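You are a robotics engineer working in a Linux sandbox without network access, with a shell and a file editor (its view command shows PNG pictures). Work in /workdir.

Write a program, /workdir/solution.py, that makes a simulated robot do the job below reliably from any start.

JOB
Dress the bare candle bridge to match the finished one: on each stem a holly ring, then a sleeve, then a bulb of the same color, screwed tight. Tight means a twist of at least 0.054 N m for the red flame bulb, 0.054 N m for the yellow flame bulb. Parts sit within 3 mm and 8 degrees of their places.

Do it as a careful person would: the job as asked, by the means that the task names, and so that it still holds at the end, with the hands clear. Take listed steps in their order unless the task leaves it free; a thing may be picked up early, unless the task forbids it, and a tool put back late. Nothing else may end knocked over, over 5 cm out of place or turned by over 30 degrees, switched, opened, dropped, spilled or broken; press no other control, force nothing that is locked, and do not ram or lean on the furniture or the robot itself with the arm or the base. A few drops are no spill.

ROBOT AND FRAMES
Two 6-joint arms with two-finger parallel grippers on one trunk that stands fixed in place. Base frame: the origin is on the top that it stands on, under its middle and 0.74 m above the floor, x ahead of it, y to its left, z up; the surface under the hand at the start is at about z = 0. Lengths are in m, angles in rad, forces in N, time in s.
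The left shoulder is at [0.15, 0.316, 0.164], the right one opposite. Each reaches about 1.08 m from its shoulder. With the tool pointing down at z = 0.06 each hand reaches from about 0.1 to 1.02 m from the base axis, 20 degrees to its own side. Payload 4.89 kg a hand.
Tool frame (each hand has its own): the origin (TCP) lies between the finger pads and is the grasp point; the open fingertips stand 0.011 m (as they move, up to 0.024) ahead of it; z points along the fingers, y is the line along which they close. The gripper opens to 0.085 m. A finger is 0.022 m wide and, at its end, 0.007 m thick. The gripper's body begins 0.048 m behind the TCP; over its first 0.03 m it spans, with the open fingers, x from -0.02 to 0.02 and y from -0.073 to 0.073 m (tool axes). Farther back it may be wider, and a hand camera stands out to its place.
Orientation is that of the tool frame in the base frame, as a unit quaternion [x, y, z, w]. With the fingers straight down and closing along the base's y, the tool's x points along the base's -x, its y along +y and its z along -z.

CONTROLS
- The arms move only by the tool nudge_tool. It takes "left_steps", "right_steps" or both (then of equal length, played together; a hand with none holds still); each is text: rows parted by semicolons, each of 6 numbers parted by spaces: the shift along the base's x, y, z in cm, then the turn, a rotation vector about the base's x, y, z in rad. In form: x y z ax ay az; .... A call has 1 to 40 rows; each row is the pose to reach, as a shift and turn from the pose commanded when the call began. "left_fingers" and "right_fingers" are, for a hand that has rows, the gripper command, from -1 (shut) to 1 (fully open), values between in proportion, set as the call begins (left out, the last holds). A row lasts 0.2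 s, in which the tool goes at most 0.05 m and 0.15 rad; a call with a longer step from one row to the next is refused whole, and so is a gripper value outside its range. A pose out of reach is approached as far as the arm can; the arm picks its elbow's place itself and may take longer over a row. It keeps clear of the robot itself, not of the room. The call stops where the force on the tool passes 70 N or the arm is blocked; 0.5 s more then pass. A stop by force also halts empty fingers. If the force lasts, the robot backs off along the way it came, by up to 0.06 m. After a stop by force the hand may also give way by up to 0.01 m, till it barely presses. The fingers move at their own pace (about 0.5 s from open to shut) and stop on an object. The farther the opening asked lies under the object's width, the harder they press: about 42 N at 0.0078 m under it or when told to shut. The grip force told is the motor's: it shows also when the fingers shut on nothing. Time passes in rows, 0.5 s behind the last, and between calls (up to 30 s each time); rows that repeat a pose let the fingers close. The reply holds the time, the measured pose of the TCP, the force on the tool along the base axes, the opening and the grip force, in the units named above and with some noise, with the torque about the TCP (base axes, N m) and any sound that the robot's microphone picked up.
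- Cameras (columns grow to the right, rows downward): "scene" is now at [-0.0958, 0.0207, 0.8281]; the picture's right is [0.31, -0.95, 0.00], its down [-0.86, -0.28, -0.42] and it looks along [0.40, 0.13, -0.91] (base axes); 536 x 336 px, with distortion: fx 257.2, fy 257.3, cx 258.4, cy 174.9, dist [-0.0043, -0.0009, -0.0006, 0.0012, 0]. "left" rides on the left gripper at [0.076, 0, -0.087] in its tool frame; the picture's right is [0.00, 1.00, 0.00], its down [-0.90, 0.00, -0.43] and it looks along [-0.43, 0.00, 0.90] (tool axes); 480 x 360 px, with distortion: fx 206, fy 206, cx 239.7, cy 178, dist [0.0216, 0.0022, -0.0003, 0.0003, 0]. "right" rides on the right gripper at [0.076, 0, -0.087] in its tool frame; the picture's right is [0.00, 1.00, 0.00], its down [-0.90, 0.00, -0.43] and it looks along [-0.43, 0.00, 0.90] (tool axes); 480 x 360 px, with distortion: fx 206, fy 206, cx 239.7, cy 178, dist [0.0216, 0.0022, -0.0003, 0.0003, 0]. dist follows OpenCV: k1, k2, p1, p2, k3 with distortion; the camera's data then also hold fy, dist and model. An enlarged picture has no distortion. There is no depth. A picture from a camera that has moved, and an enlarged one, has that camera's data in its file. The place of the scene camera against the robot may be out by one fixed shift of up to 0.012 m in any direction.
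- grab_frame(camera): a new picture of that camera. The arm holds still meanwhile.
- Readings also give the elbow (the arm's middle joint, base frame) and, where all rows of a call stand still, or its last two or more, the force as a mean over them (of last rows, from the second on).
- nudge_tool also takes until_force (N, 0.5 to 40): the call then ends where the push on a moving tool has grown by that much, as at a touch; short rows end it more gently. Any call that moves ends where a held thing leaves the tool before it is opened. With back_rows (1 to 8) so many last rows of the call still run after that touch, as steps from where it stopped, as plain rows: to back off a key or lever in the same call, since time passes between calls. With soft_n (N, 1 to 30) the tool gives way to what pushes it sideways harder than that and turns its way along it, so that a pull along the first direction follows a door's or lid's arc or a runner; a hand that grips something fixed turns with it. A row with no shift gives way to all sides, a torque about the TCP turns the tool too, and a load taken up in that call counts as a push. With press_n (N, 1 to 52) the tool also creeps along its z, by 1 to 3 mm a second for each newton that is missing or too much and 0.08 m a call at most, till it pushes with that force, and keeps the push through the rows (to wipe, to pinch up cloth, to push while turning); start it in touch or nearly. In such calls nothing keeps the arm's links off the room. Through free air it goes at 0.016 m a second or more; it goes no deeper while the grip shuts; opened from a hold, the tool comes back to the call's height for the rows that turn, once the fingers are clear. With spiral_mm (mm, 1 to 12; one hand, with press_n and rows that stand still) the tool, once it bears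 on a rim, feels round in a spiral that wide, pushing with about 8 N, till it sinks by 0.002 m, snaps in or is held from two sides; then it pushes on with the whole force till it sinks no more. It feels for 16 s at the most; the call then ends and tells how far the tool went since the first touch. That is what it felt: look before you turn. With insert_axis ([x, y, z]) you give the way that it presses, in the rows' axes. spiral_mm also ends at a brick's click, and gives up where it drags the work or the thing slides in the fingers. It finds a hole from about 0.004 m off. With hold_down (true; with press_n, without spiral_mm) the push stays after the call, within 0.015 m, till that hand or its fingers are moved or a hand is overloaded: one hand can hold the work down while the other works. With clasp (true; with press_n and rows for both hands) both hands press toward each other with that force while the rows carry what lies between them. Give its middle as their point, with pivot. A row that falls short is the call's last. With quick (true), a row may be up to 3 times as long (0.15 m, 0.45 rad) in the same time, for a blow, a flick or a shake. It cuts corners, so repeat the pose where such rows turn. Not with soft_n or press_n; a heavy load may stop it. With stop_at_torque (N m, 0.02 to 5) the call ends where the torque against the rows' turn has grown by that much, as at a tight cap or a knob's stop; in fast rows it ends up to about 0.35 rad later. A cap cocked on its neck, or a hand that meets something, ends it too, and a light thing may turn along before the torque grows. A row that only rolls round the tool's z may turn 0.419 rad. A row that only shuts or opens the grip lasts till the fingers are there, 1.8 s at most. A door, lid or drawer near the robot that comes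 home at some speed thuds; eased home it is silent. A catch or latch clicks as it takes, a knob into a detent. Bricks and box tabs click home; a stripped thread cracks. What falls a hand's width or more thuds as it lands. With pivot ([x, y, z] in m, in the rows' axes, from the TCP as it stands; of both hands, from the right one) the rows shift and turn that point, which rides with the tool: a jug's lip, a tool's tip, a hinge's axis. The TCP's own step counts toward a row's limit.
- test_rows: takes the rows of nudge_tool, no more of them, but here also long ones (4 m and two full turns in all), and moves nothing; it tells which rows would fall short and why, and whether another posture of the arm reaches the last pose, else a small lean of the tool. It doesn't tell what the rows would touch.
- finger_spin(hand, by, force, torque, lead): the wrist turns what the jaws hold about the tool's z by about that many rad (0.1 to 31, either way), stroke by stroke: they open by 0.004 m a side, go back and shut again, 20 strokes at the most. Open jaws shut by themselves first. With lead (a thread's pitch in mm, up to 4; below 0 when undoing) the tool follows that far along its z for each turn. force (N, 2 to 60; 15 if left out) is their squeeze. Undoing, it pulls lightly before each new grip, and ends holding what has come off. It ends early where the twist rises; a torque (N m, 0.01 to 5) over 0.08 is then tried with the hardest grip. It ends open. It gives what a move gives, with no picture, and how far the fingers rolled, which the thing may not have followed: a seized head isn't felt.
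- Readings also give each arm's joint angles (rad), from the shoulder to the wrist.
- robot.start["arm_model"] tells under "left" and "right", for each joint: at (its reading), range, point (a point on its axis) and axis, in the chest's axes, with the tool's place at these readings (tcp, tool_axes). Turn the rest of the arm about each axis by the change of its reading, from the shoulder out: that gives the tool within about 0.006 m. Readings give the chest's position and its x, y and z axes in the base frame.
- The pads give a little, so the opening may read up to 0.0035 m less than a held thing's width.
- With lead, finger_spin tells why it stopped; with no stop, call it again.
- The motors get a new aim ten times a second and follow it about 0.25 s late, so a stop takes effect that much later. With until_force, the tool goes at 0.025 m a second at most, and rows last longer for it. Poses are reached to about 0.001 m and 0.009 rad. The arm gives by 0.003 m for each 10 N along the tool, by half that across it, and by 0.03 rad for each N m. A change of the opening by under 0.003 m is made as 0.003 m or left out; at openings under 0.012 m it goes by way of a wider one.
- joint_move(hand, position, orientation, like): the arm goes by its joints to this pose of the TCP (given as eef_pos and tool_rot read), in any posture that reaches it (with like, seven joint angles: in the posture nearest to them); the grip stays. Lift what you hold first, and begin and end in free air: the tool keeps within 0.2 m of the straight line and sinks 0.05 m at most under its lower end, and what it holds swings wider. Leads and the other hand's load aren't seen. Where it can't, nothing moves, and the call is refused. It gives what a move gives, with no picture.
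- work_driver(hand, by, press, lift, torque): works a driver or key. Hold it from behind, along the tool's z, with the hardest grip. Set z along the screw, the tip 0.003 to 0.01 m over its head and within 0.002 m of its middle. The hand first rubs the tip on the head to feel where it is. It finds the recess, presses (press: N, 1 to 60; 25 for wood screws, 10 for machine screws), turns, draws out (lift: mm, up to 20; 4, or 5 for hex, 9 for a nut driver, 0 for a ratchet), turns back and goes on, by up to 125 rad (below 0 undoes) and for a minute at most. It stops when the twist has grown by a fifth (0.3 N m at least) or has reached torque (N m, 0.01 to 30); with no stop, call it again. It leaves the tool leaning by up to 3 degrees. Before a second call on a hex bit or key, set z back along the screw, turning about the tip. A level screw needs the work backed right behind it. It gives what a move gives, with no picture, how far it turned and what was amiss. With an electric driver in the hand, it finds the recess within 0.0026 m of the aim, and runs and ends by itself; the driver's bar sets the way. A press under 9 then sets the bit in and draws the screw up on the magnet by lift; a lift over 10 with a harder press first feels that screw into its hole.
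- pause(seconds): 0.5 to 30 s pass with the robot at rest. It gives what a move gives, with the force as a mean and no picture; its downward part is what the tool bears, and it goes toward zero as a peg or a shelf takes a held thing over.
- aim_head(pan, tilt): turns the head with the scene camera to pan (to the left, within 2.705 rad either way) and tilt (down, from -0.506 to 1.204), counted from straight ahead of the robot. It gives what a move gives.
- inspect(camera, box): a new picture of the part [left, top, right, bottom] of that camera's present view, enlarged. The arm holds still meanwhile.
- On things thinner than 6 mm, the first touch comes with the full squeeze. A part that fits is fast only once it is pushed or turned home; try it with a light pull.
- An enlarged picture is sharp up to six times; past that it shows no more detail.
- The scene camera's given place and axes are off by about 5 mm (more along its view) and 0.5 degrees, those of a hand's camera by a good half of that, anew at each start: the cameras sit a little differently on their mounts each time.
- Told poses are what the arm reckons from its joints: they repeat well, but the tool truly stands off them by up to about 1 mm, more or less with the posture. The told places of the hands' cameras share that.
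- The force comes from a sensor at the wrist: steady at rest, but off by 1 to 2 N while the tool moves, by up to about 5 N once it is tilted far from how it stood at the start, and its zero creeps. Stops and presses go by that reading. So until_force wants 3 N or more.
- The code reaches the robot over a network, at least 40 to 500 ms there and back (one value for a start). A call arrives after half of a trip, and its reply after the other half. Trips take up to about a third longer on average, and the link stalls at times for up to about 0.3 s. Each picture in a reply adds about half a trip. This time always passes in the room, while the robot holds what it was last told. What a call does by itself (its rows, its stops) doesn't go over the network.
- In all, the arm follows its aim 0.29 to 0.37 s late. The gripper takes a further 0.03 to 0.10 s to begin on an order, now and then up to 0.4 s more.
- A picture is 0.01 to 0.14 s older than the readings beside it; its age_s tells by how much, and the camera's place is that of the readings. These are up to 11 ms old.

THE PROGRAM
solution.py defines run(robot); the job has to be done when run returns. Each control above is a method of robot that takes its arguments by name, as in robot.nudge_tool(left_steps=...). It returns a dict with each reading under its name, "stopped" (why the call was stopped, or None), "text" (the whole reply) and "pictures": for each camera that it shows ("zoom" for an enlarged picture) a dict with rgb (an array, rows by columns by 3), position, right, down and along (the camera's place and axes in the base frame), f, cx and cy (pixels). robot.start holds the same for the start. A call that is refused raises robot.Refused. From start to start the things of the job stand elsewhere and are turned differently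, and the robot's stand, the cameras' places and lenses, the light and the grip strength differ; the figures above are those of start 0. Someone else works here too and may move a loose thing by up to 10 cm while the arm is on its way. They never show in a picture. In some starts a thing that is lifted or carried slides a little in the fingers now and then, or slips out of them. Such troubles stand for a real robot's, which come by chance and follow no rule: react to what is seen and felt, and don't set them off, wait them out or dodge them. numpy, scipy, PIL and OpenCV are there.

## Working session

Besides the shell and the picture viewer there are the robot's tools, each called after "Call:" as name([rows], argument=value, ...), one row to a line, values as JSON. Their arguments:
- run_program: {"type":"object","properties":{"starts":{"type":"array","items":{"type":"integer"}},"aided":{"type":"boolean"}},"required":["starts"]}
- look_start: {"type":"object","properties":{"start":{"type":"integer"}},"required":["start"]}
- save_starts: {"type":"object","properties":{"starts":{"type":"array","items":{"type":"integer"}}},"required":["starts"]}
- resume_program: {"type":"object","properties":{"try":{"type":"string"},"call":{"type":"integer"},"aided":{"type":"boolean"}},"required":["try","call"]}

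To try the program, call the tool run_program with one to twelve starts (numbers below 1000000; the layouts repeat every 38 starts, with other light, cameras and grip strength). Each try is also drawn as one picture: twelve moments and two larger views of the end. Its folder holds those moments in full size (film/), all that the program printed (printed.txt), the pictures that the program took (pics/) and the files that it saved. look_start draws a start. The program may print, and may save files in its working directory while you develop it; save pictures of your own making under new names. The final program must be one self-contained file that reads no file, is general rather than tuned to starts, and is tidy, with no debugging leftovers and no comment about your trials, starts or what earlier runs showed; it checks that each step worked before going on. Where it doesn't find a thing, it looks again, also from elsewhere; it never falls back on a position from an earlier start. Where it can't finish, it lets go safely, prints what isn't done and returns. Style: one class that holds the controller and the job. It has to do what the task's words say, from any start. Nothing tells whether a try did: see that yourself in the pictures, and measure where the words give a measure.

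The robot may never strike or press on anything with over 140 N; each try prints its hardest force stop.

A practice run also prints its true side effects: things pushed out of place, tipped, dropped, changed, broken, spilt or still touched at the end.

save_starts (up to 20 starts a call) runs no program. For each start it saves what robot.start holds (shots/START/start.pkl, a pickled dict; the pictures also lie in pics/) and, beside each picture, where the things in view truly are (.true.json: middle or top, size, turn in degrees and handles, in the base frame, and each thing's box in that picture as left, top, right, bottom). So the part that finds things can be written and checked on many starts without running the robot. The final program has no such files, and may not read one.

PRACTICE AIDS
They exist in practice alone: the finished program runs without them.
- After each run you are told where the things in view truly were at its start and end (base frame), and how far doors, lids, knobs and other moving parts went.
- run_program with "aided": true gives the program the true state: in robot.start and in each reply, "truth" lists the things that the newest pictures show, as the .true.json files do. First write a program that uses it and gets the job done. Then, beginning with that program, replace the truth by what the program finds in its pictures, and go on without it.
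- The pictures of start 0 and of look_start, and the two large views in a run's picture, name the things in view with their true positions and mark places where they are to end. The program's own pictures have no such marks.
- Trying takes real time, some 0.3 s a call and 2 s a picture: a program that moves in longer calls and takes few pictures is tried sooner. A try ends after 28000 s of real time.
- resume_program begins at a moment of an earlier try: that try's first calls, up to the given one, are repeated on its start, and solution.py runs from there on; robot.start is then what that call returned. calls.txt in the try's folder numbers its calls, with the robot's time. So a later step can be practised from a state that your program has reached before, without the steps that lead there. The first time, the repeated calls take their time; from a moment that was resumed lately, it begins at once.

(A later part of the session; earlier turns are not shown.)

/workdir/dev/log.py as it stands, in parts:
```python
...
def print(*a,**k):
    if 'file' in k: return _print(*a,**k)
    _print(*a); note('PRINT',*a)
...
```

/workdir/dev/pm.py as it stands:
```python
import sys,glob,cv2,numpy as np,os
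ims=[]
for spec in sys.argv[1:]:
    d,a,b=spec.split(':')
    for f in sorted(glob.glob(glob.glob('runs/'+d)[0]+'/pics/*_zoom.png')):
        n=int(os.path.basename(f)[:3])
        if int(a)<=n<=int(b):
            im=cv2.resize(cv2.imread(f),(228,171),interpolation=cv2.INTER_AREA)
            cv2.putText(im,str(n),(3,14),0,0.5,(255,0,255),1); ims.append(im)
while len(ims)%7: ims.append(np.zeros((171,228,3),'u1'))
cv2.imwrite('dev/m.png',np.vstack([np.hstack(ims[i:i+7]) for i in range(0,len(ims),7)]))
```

View /workdir/runs/044_start4982/film.png

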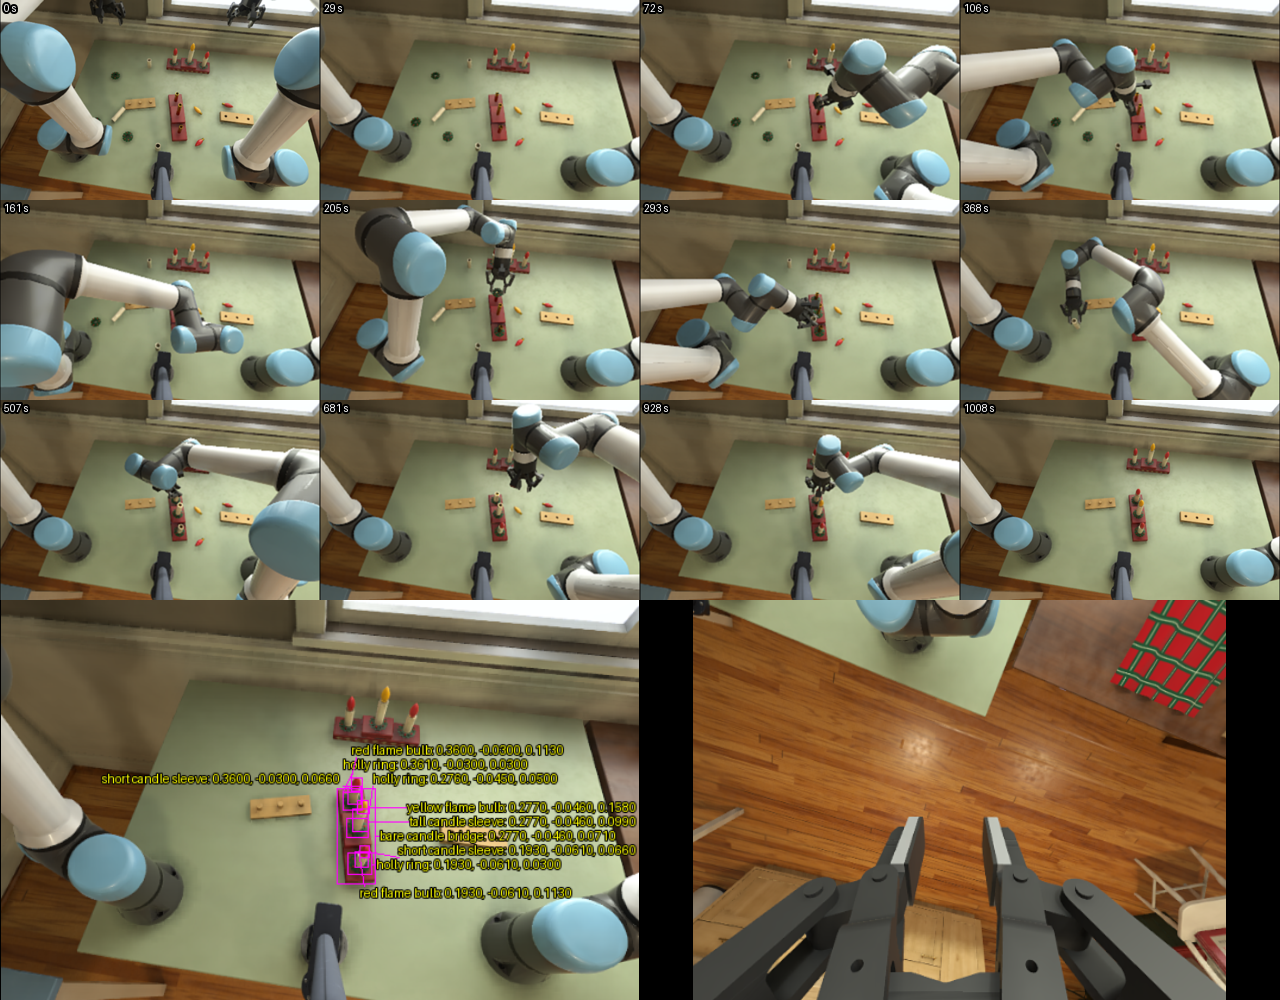

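```bash
cd /workdir && python3 dev/pm.py 044_start4982:140:368
```

```text
(no output)
```

View /workdir/dev/m.png

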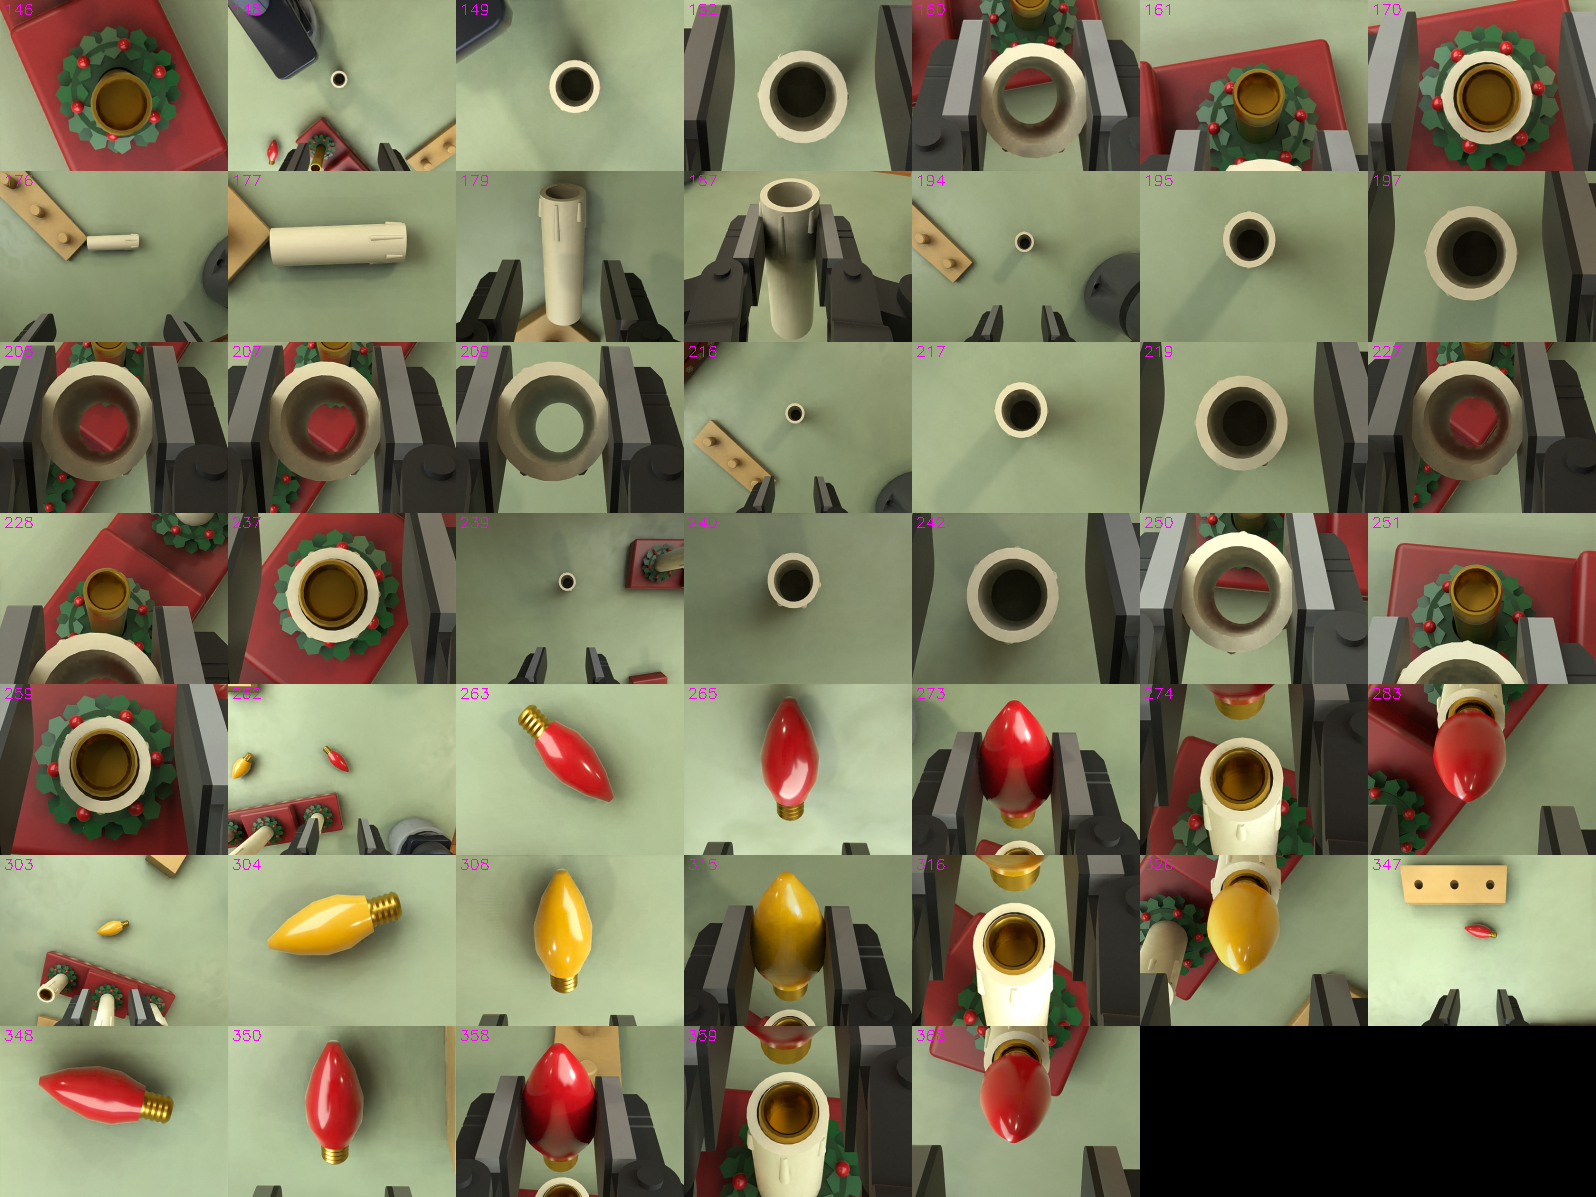

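```bash
cd /workdir && cat > dev/tops.py <<'EOF'
import sys,glob,cv2,numpy as np,os
ims=[]
for d in sorted(glob.glob('runs/'+sys.argv[1])):
    ns=sorted(int(os.path.basename(f)[:3]) for f in glob.glob(d+'/pics/*_zoom.png'))
    pick=[b for a,b,c in zip(ns,ns[1:],ns[2:]) if b-a==1 and 8<=c-b<=14][-3:]
    for n in pick:
        im=cv2.resize(cv2.imread(f'{d}/pics/{n:03d}_zoom.png'),(264,198),interpolation=cv2.INTER_AREA)
        cv2.putText(im,d.split('start')[1]+':'+str(n),(3,14),0,0.5,(255,0,255),1); ims.append(im)
while len(ims)%6: ims.append(np.zeros((198,264,3),'u1'))
cv2.imwrite('dev/m.png',np.vstack([np.hstack(ims[i:i+6]) for i in range(0,len(ims),6)]))
EOF
python3 dev/tops.py '044_*'; cp dev/m.png dev/m_tops.png; python3 dev/pm.py 044_start7103:260:394; cp dev/m.png dev/m_7103.png
```

```text
(no output)
```

View /workdir/dev/m_tops.png

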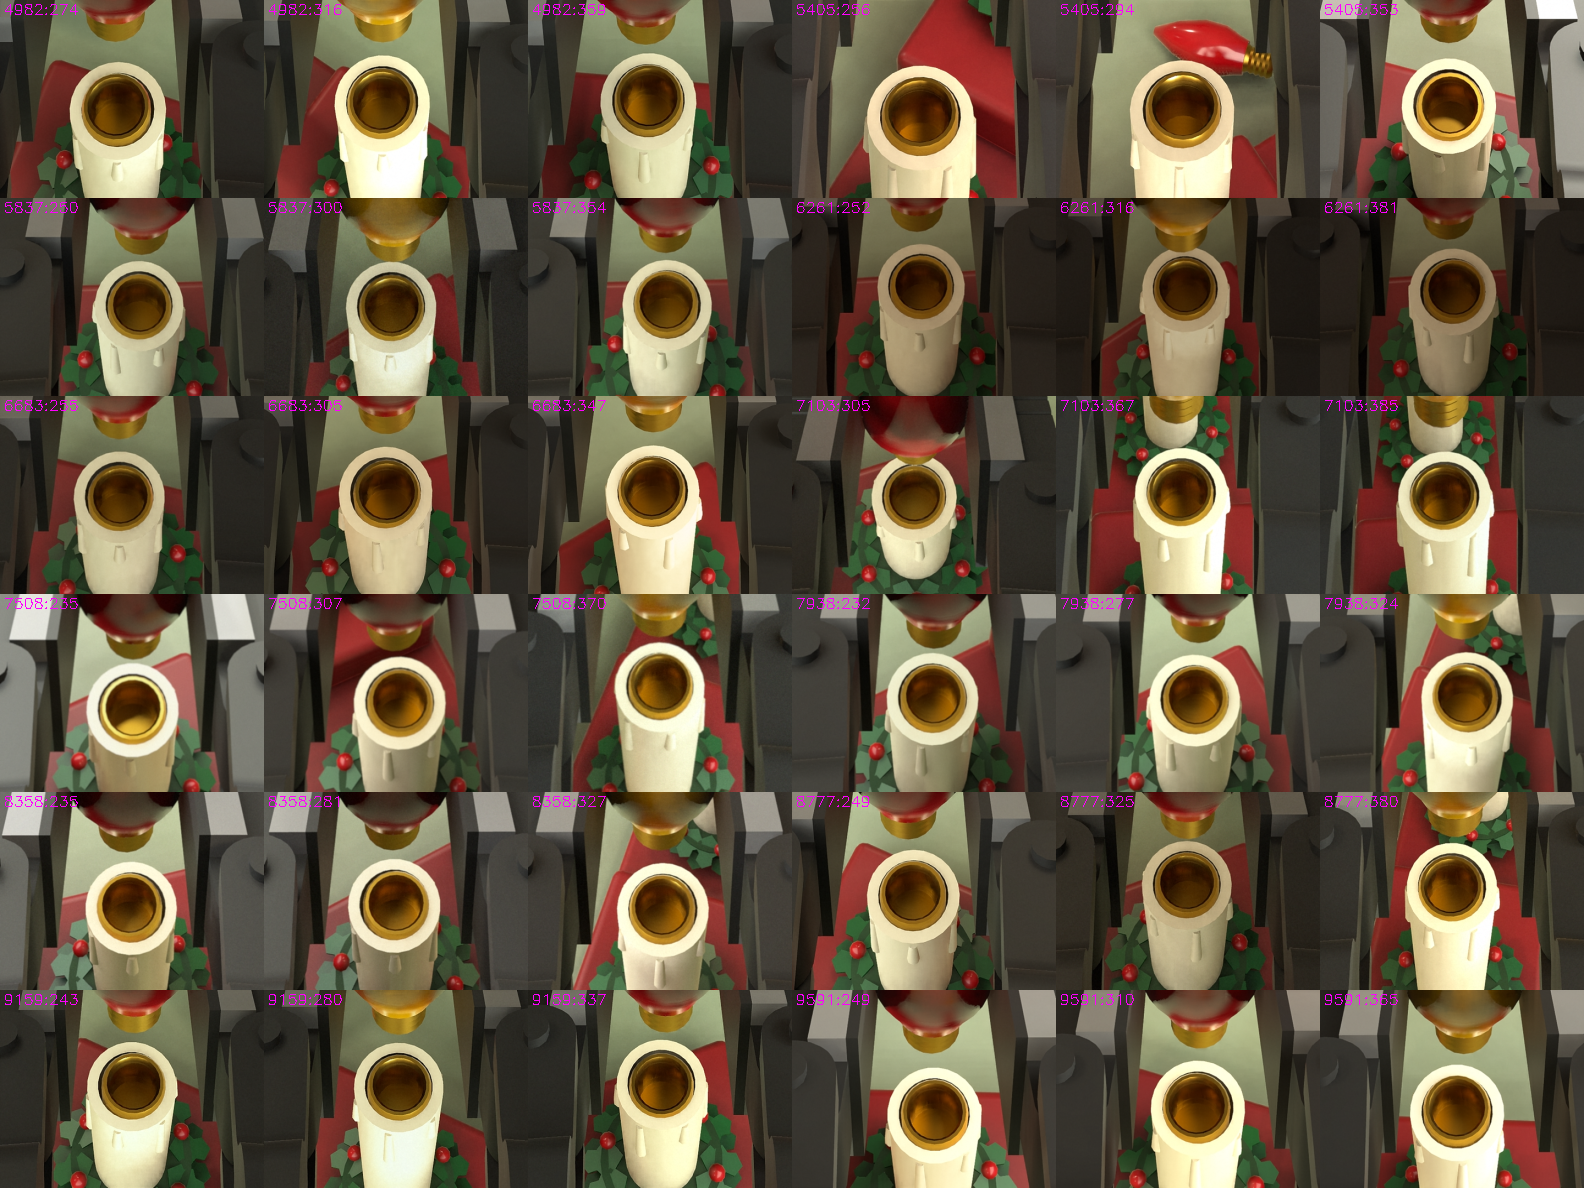

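View /workdir/dev/m_7103.png

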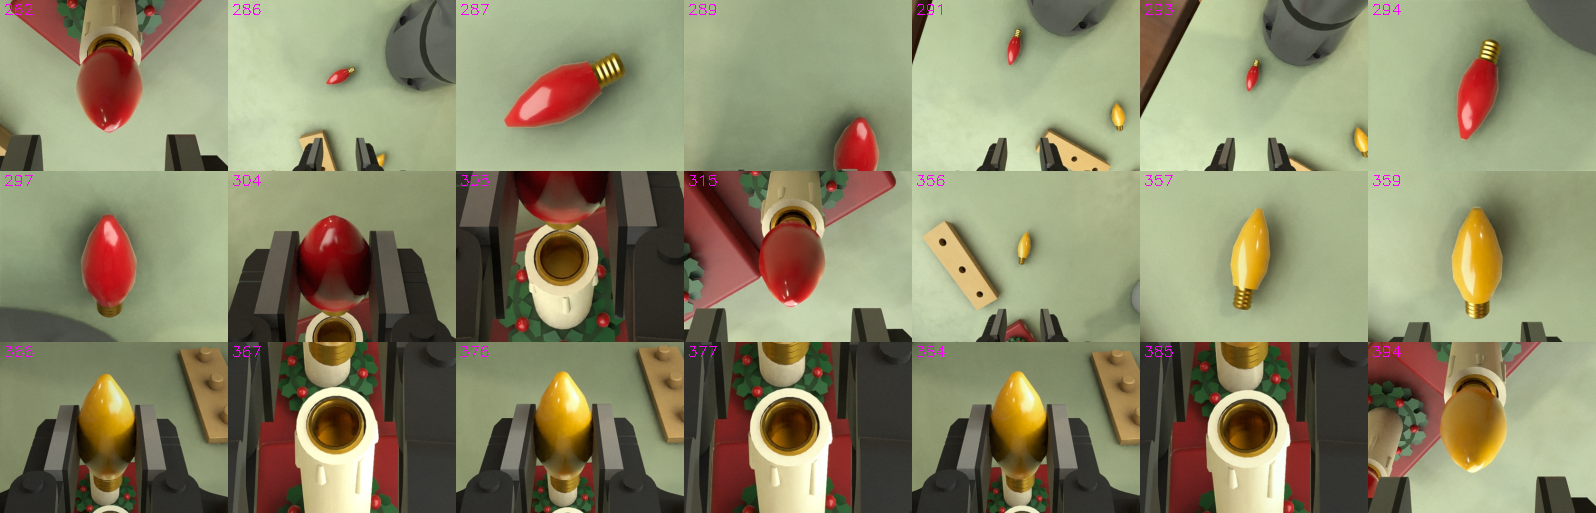

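```bash
cd /workdir && python3 - <<'EOF'
import cv2,numpy as np
d='runs/044_start7508/pics/'
ims=[cv2.resize(cv2.imread(d+f'{n}_zoom.png'),(600,450),interpolation=cv2.INTER_CUBIC) for n in (235,246)]
cv2.imwrite('dev/m_7508.png',np.hstack(ims))
EOF
python3 dev/pm.py 044_start8777:76:150 044_start9591:76:150 044_start9159:76:150
```

```text
(no output)
```

View /workdir/dev/m_7508.png

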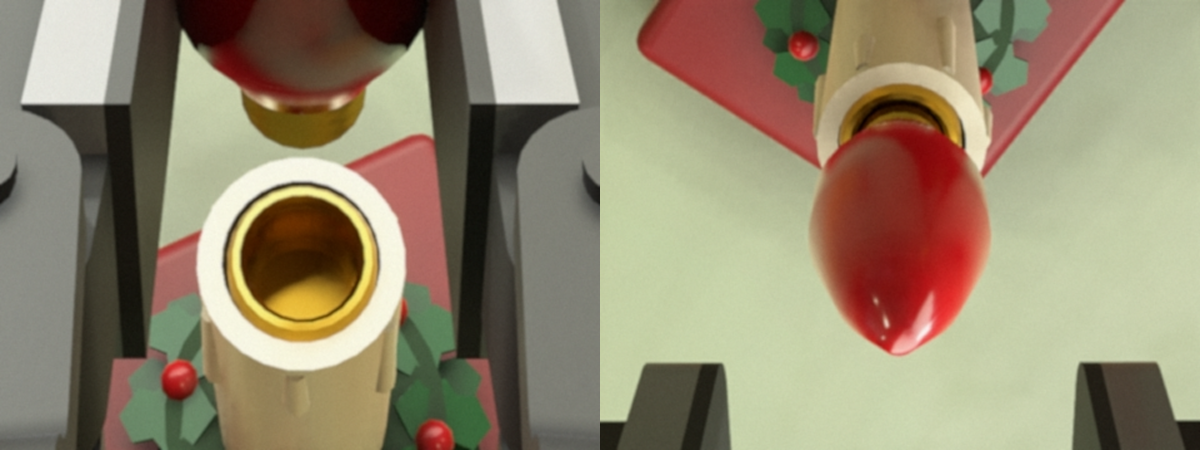

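View /workdir/dev/m.png

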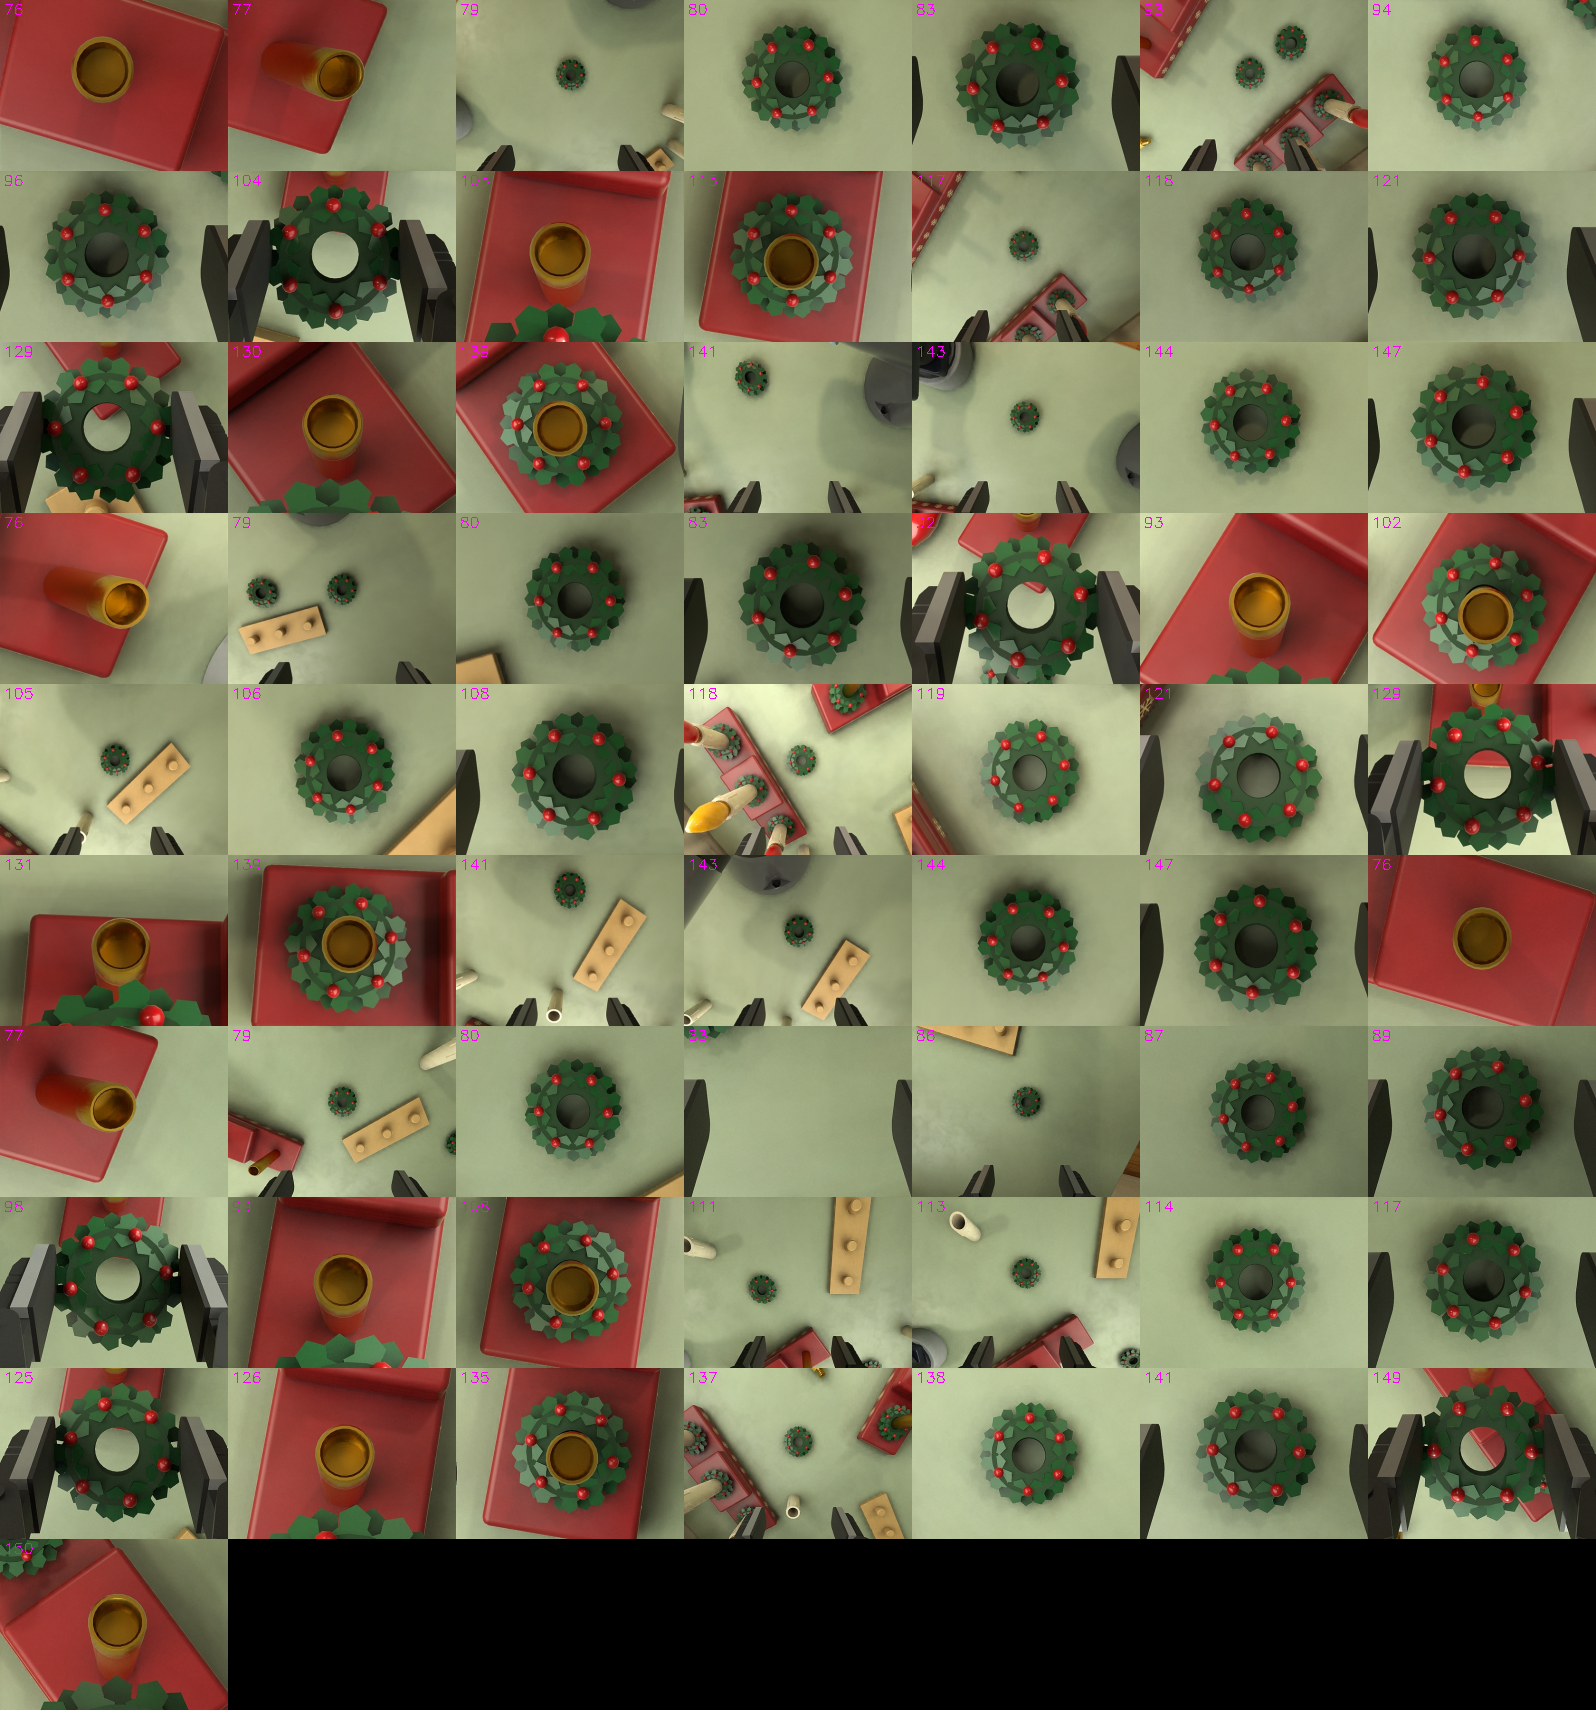

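```bash
cd /workdir && cmp solution.py sol_044.py && echo same && ls runs/044_start4982 && python3 -m pyflakes solution.py 2>&1 | head; grep -n -i "print(" solution.py; grep -n -i "start [0-9]\|layout\|trial\|debug\|TODO" solution.py; grep -n "^class \|^def run" solution.py; python3 - <<'EOF'
import numpy as np
# bridge (x, y, deg) and the nine parts' true end positions, as reported for run 044
R={
4982:((.277,-.046,-169),[(.276,-.045,.05),(.36,-.03,.066),(.193,-.061,.03),(.277,-.046,.099),(.361,-.03,.03),(.193,-.061,.066),(.36,-.03,.113),(.277,-.046,.158),(.193,-.061,.113)]),
5405:((.28,-.132,-90),[(.28,-.217,.03),(.281,-.217,.066),(.28,-.132,.05),(.28,-.132,.099),(.279,-.047,.03),(.28,-.046,.066),(.28,-.217,.113),(.28,-.132,.158),(.279,-.047,.113)]),
5837:((.232,.031,-88),[(.232,.031,.05),(.235,-.054,.066),(.236,-.054,.03),(.232,.031,.099),(.229,.116,.03),(.229,.117,.066),(.235,-.054,.113),(.232,.031,.158),(.229,.116,.113)]),
6261:((.285,-.128,-86),[(.286,-.129,.05),(.28,-.044,.066),(.29,-.213,.03),(.286,-.128,.099),(.28,-.043,.03),(.291,-.213,.066),(.28,-.044,.113),(.285,-.128,.158),(.291,-.213,.113)]),
6683:((.26,-.115,-134),[(.202,-.176,.03),(.201,-.176,.066),(.261,-.114,.05),(.261,-.115,.099),(.32,-.054,.03),(.319,-.054,.066),(.201,-.176,.113),(.26,-.115,.158),(.32,-.054,.113)]),
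7103:((.301,.032,-87),[(.306,-.053,.03),(.297,.117,.066),(.296,.117,.03),(.302,.033,.099),(.301,.033,.05),(.306,-.052,.066),(.306,-.052,.113),(.301,.032,.158),(.297,.117,.113)]),
7508:((.423,-.199,85),[(.415,-.284,.03),(.415,-.284,.066),(.424,-.2,.05),(.423,-.2,.099),(.431,-.115,.03),(.431,-.115,.066),(.431,-.115,.113),(.423,-.199,.158),(.415,-.284,.113)]),
7938:((.278,-.031,176),[(.278,-.03,.05),(.363,-.036,.066),(.193,-.025,.03),(.278,-.031,.099),(.363,-.036,.03),(.193,-.025,.066),(.193,-.025,.113),(.278,-.031,.158),(.363,-.037,.113)]),
8358:((.422,-.073,-152),[(.347,-.113,.03),(.347,-.113,.066),(.497,-.033,.03),(.422,-.073,.099),(.422,-.073,.05),(.498,-.033,.066),(.497,-.033,.113),(.422,-.073,.158),(.347,-.113,.113)]),
8777:((.322,-.057,-84),[(.323,-.057,.05),(.314,.028,.066),(.313,.027,.03),(.323,-.057,.099),(.332,-.142,.03),(.332,-.141,.066),(.331,-.141,.113),(.322,-.057,.158),(.313,.028,.113)]),
9159:((.24,-.019,-145),[(.309,.03,.03),(.309,.031,.066),(.17,-.068,.03),(.24,-.019,.099),(.241,-.019,.05),(.171,-.069,.066),(.309,.03,.113),(.24,-.019,.158),(.171,-.068,.113)]),
9591:((.23,-.023,178),[(.314,-.027,.03),(.145,-.02,.066),(.145,-.02,.03),(.23,-.024,.099),(.23,-.024,.05),(.314,-.027,.066),(.315,-.027,.113),(.23,-.023,.158),(.145,-.02,.113)])}
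for s,((x,y,a),P) in R.items():
    u=np.array([np.cos(np.radians(a)),np.sin(np.radians(a))])
    seats=np.array([[*(np.array([x,y])+o*u),z] for o,zs in ((-.085,(.03,.066,.113)),(0,(.05,.099,.158)),(.085,(.03,.066,.113))) for z in zs])
    D=np.linalg.norm(np.array(P)[:,None]-seats,axis=-1)
    print(s,len(set(D.argmin(1))),'seats, worst %.1f mm'%(1e3*D.min(1).max()))
EOF
```

```text
same
calls.txt
film
film.png
pics
printed.txt
solution.py
python3.13: No module named pyflakes
1336:                    print(f"One view is left out: {failure}")
1406:                print(f"One view is left out: {failure}")
1784:                    print(f"The bulb on stem {index + 1} is tight at {twist:.2f} N m.")
1830:                print(f"Trying again: {failure}.")
1836:            print(f"The hand could not be taken away: {failure}.")
1838:            print(f"Not done: the {kind} on stem {index + 1}.")
1840:            print(f"Not done: screwing tight the bulb on stem {index + 1}.")
605:            trials = score(pose + scale * neighbours)
606:            pose = pose + scale * neighbours[trials.argmax()]
607:        if trials.max() > least:
608:            found.append((float(trials.max()), pose))
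1127:class Failed(Exception):
1131:class BridgeDresser:
1843:def run(robot):
4982 9 seats, worst 1.4 mm
5405 9 seats, worst 1.0 mm
5837 9 seats, worst 1.1 mm
6261 9 seats, worst 1.4 mm
6683 9 seats, worst 1.4 mm
7103 9 seats, worst 1.4 mm
7508 9 seats, worst 1.4 mm
7938 9 seats, worst 1.0 mm
8358 9 seats, worst 1.0 mm
8777 9 seats, worst 1.2 mm
9159 9 seats, worst 1.4 mm
9591 9 seats, worst 1.4 mm
```

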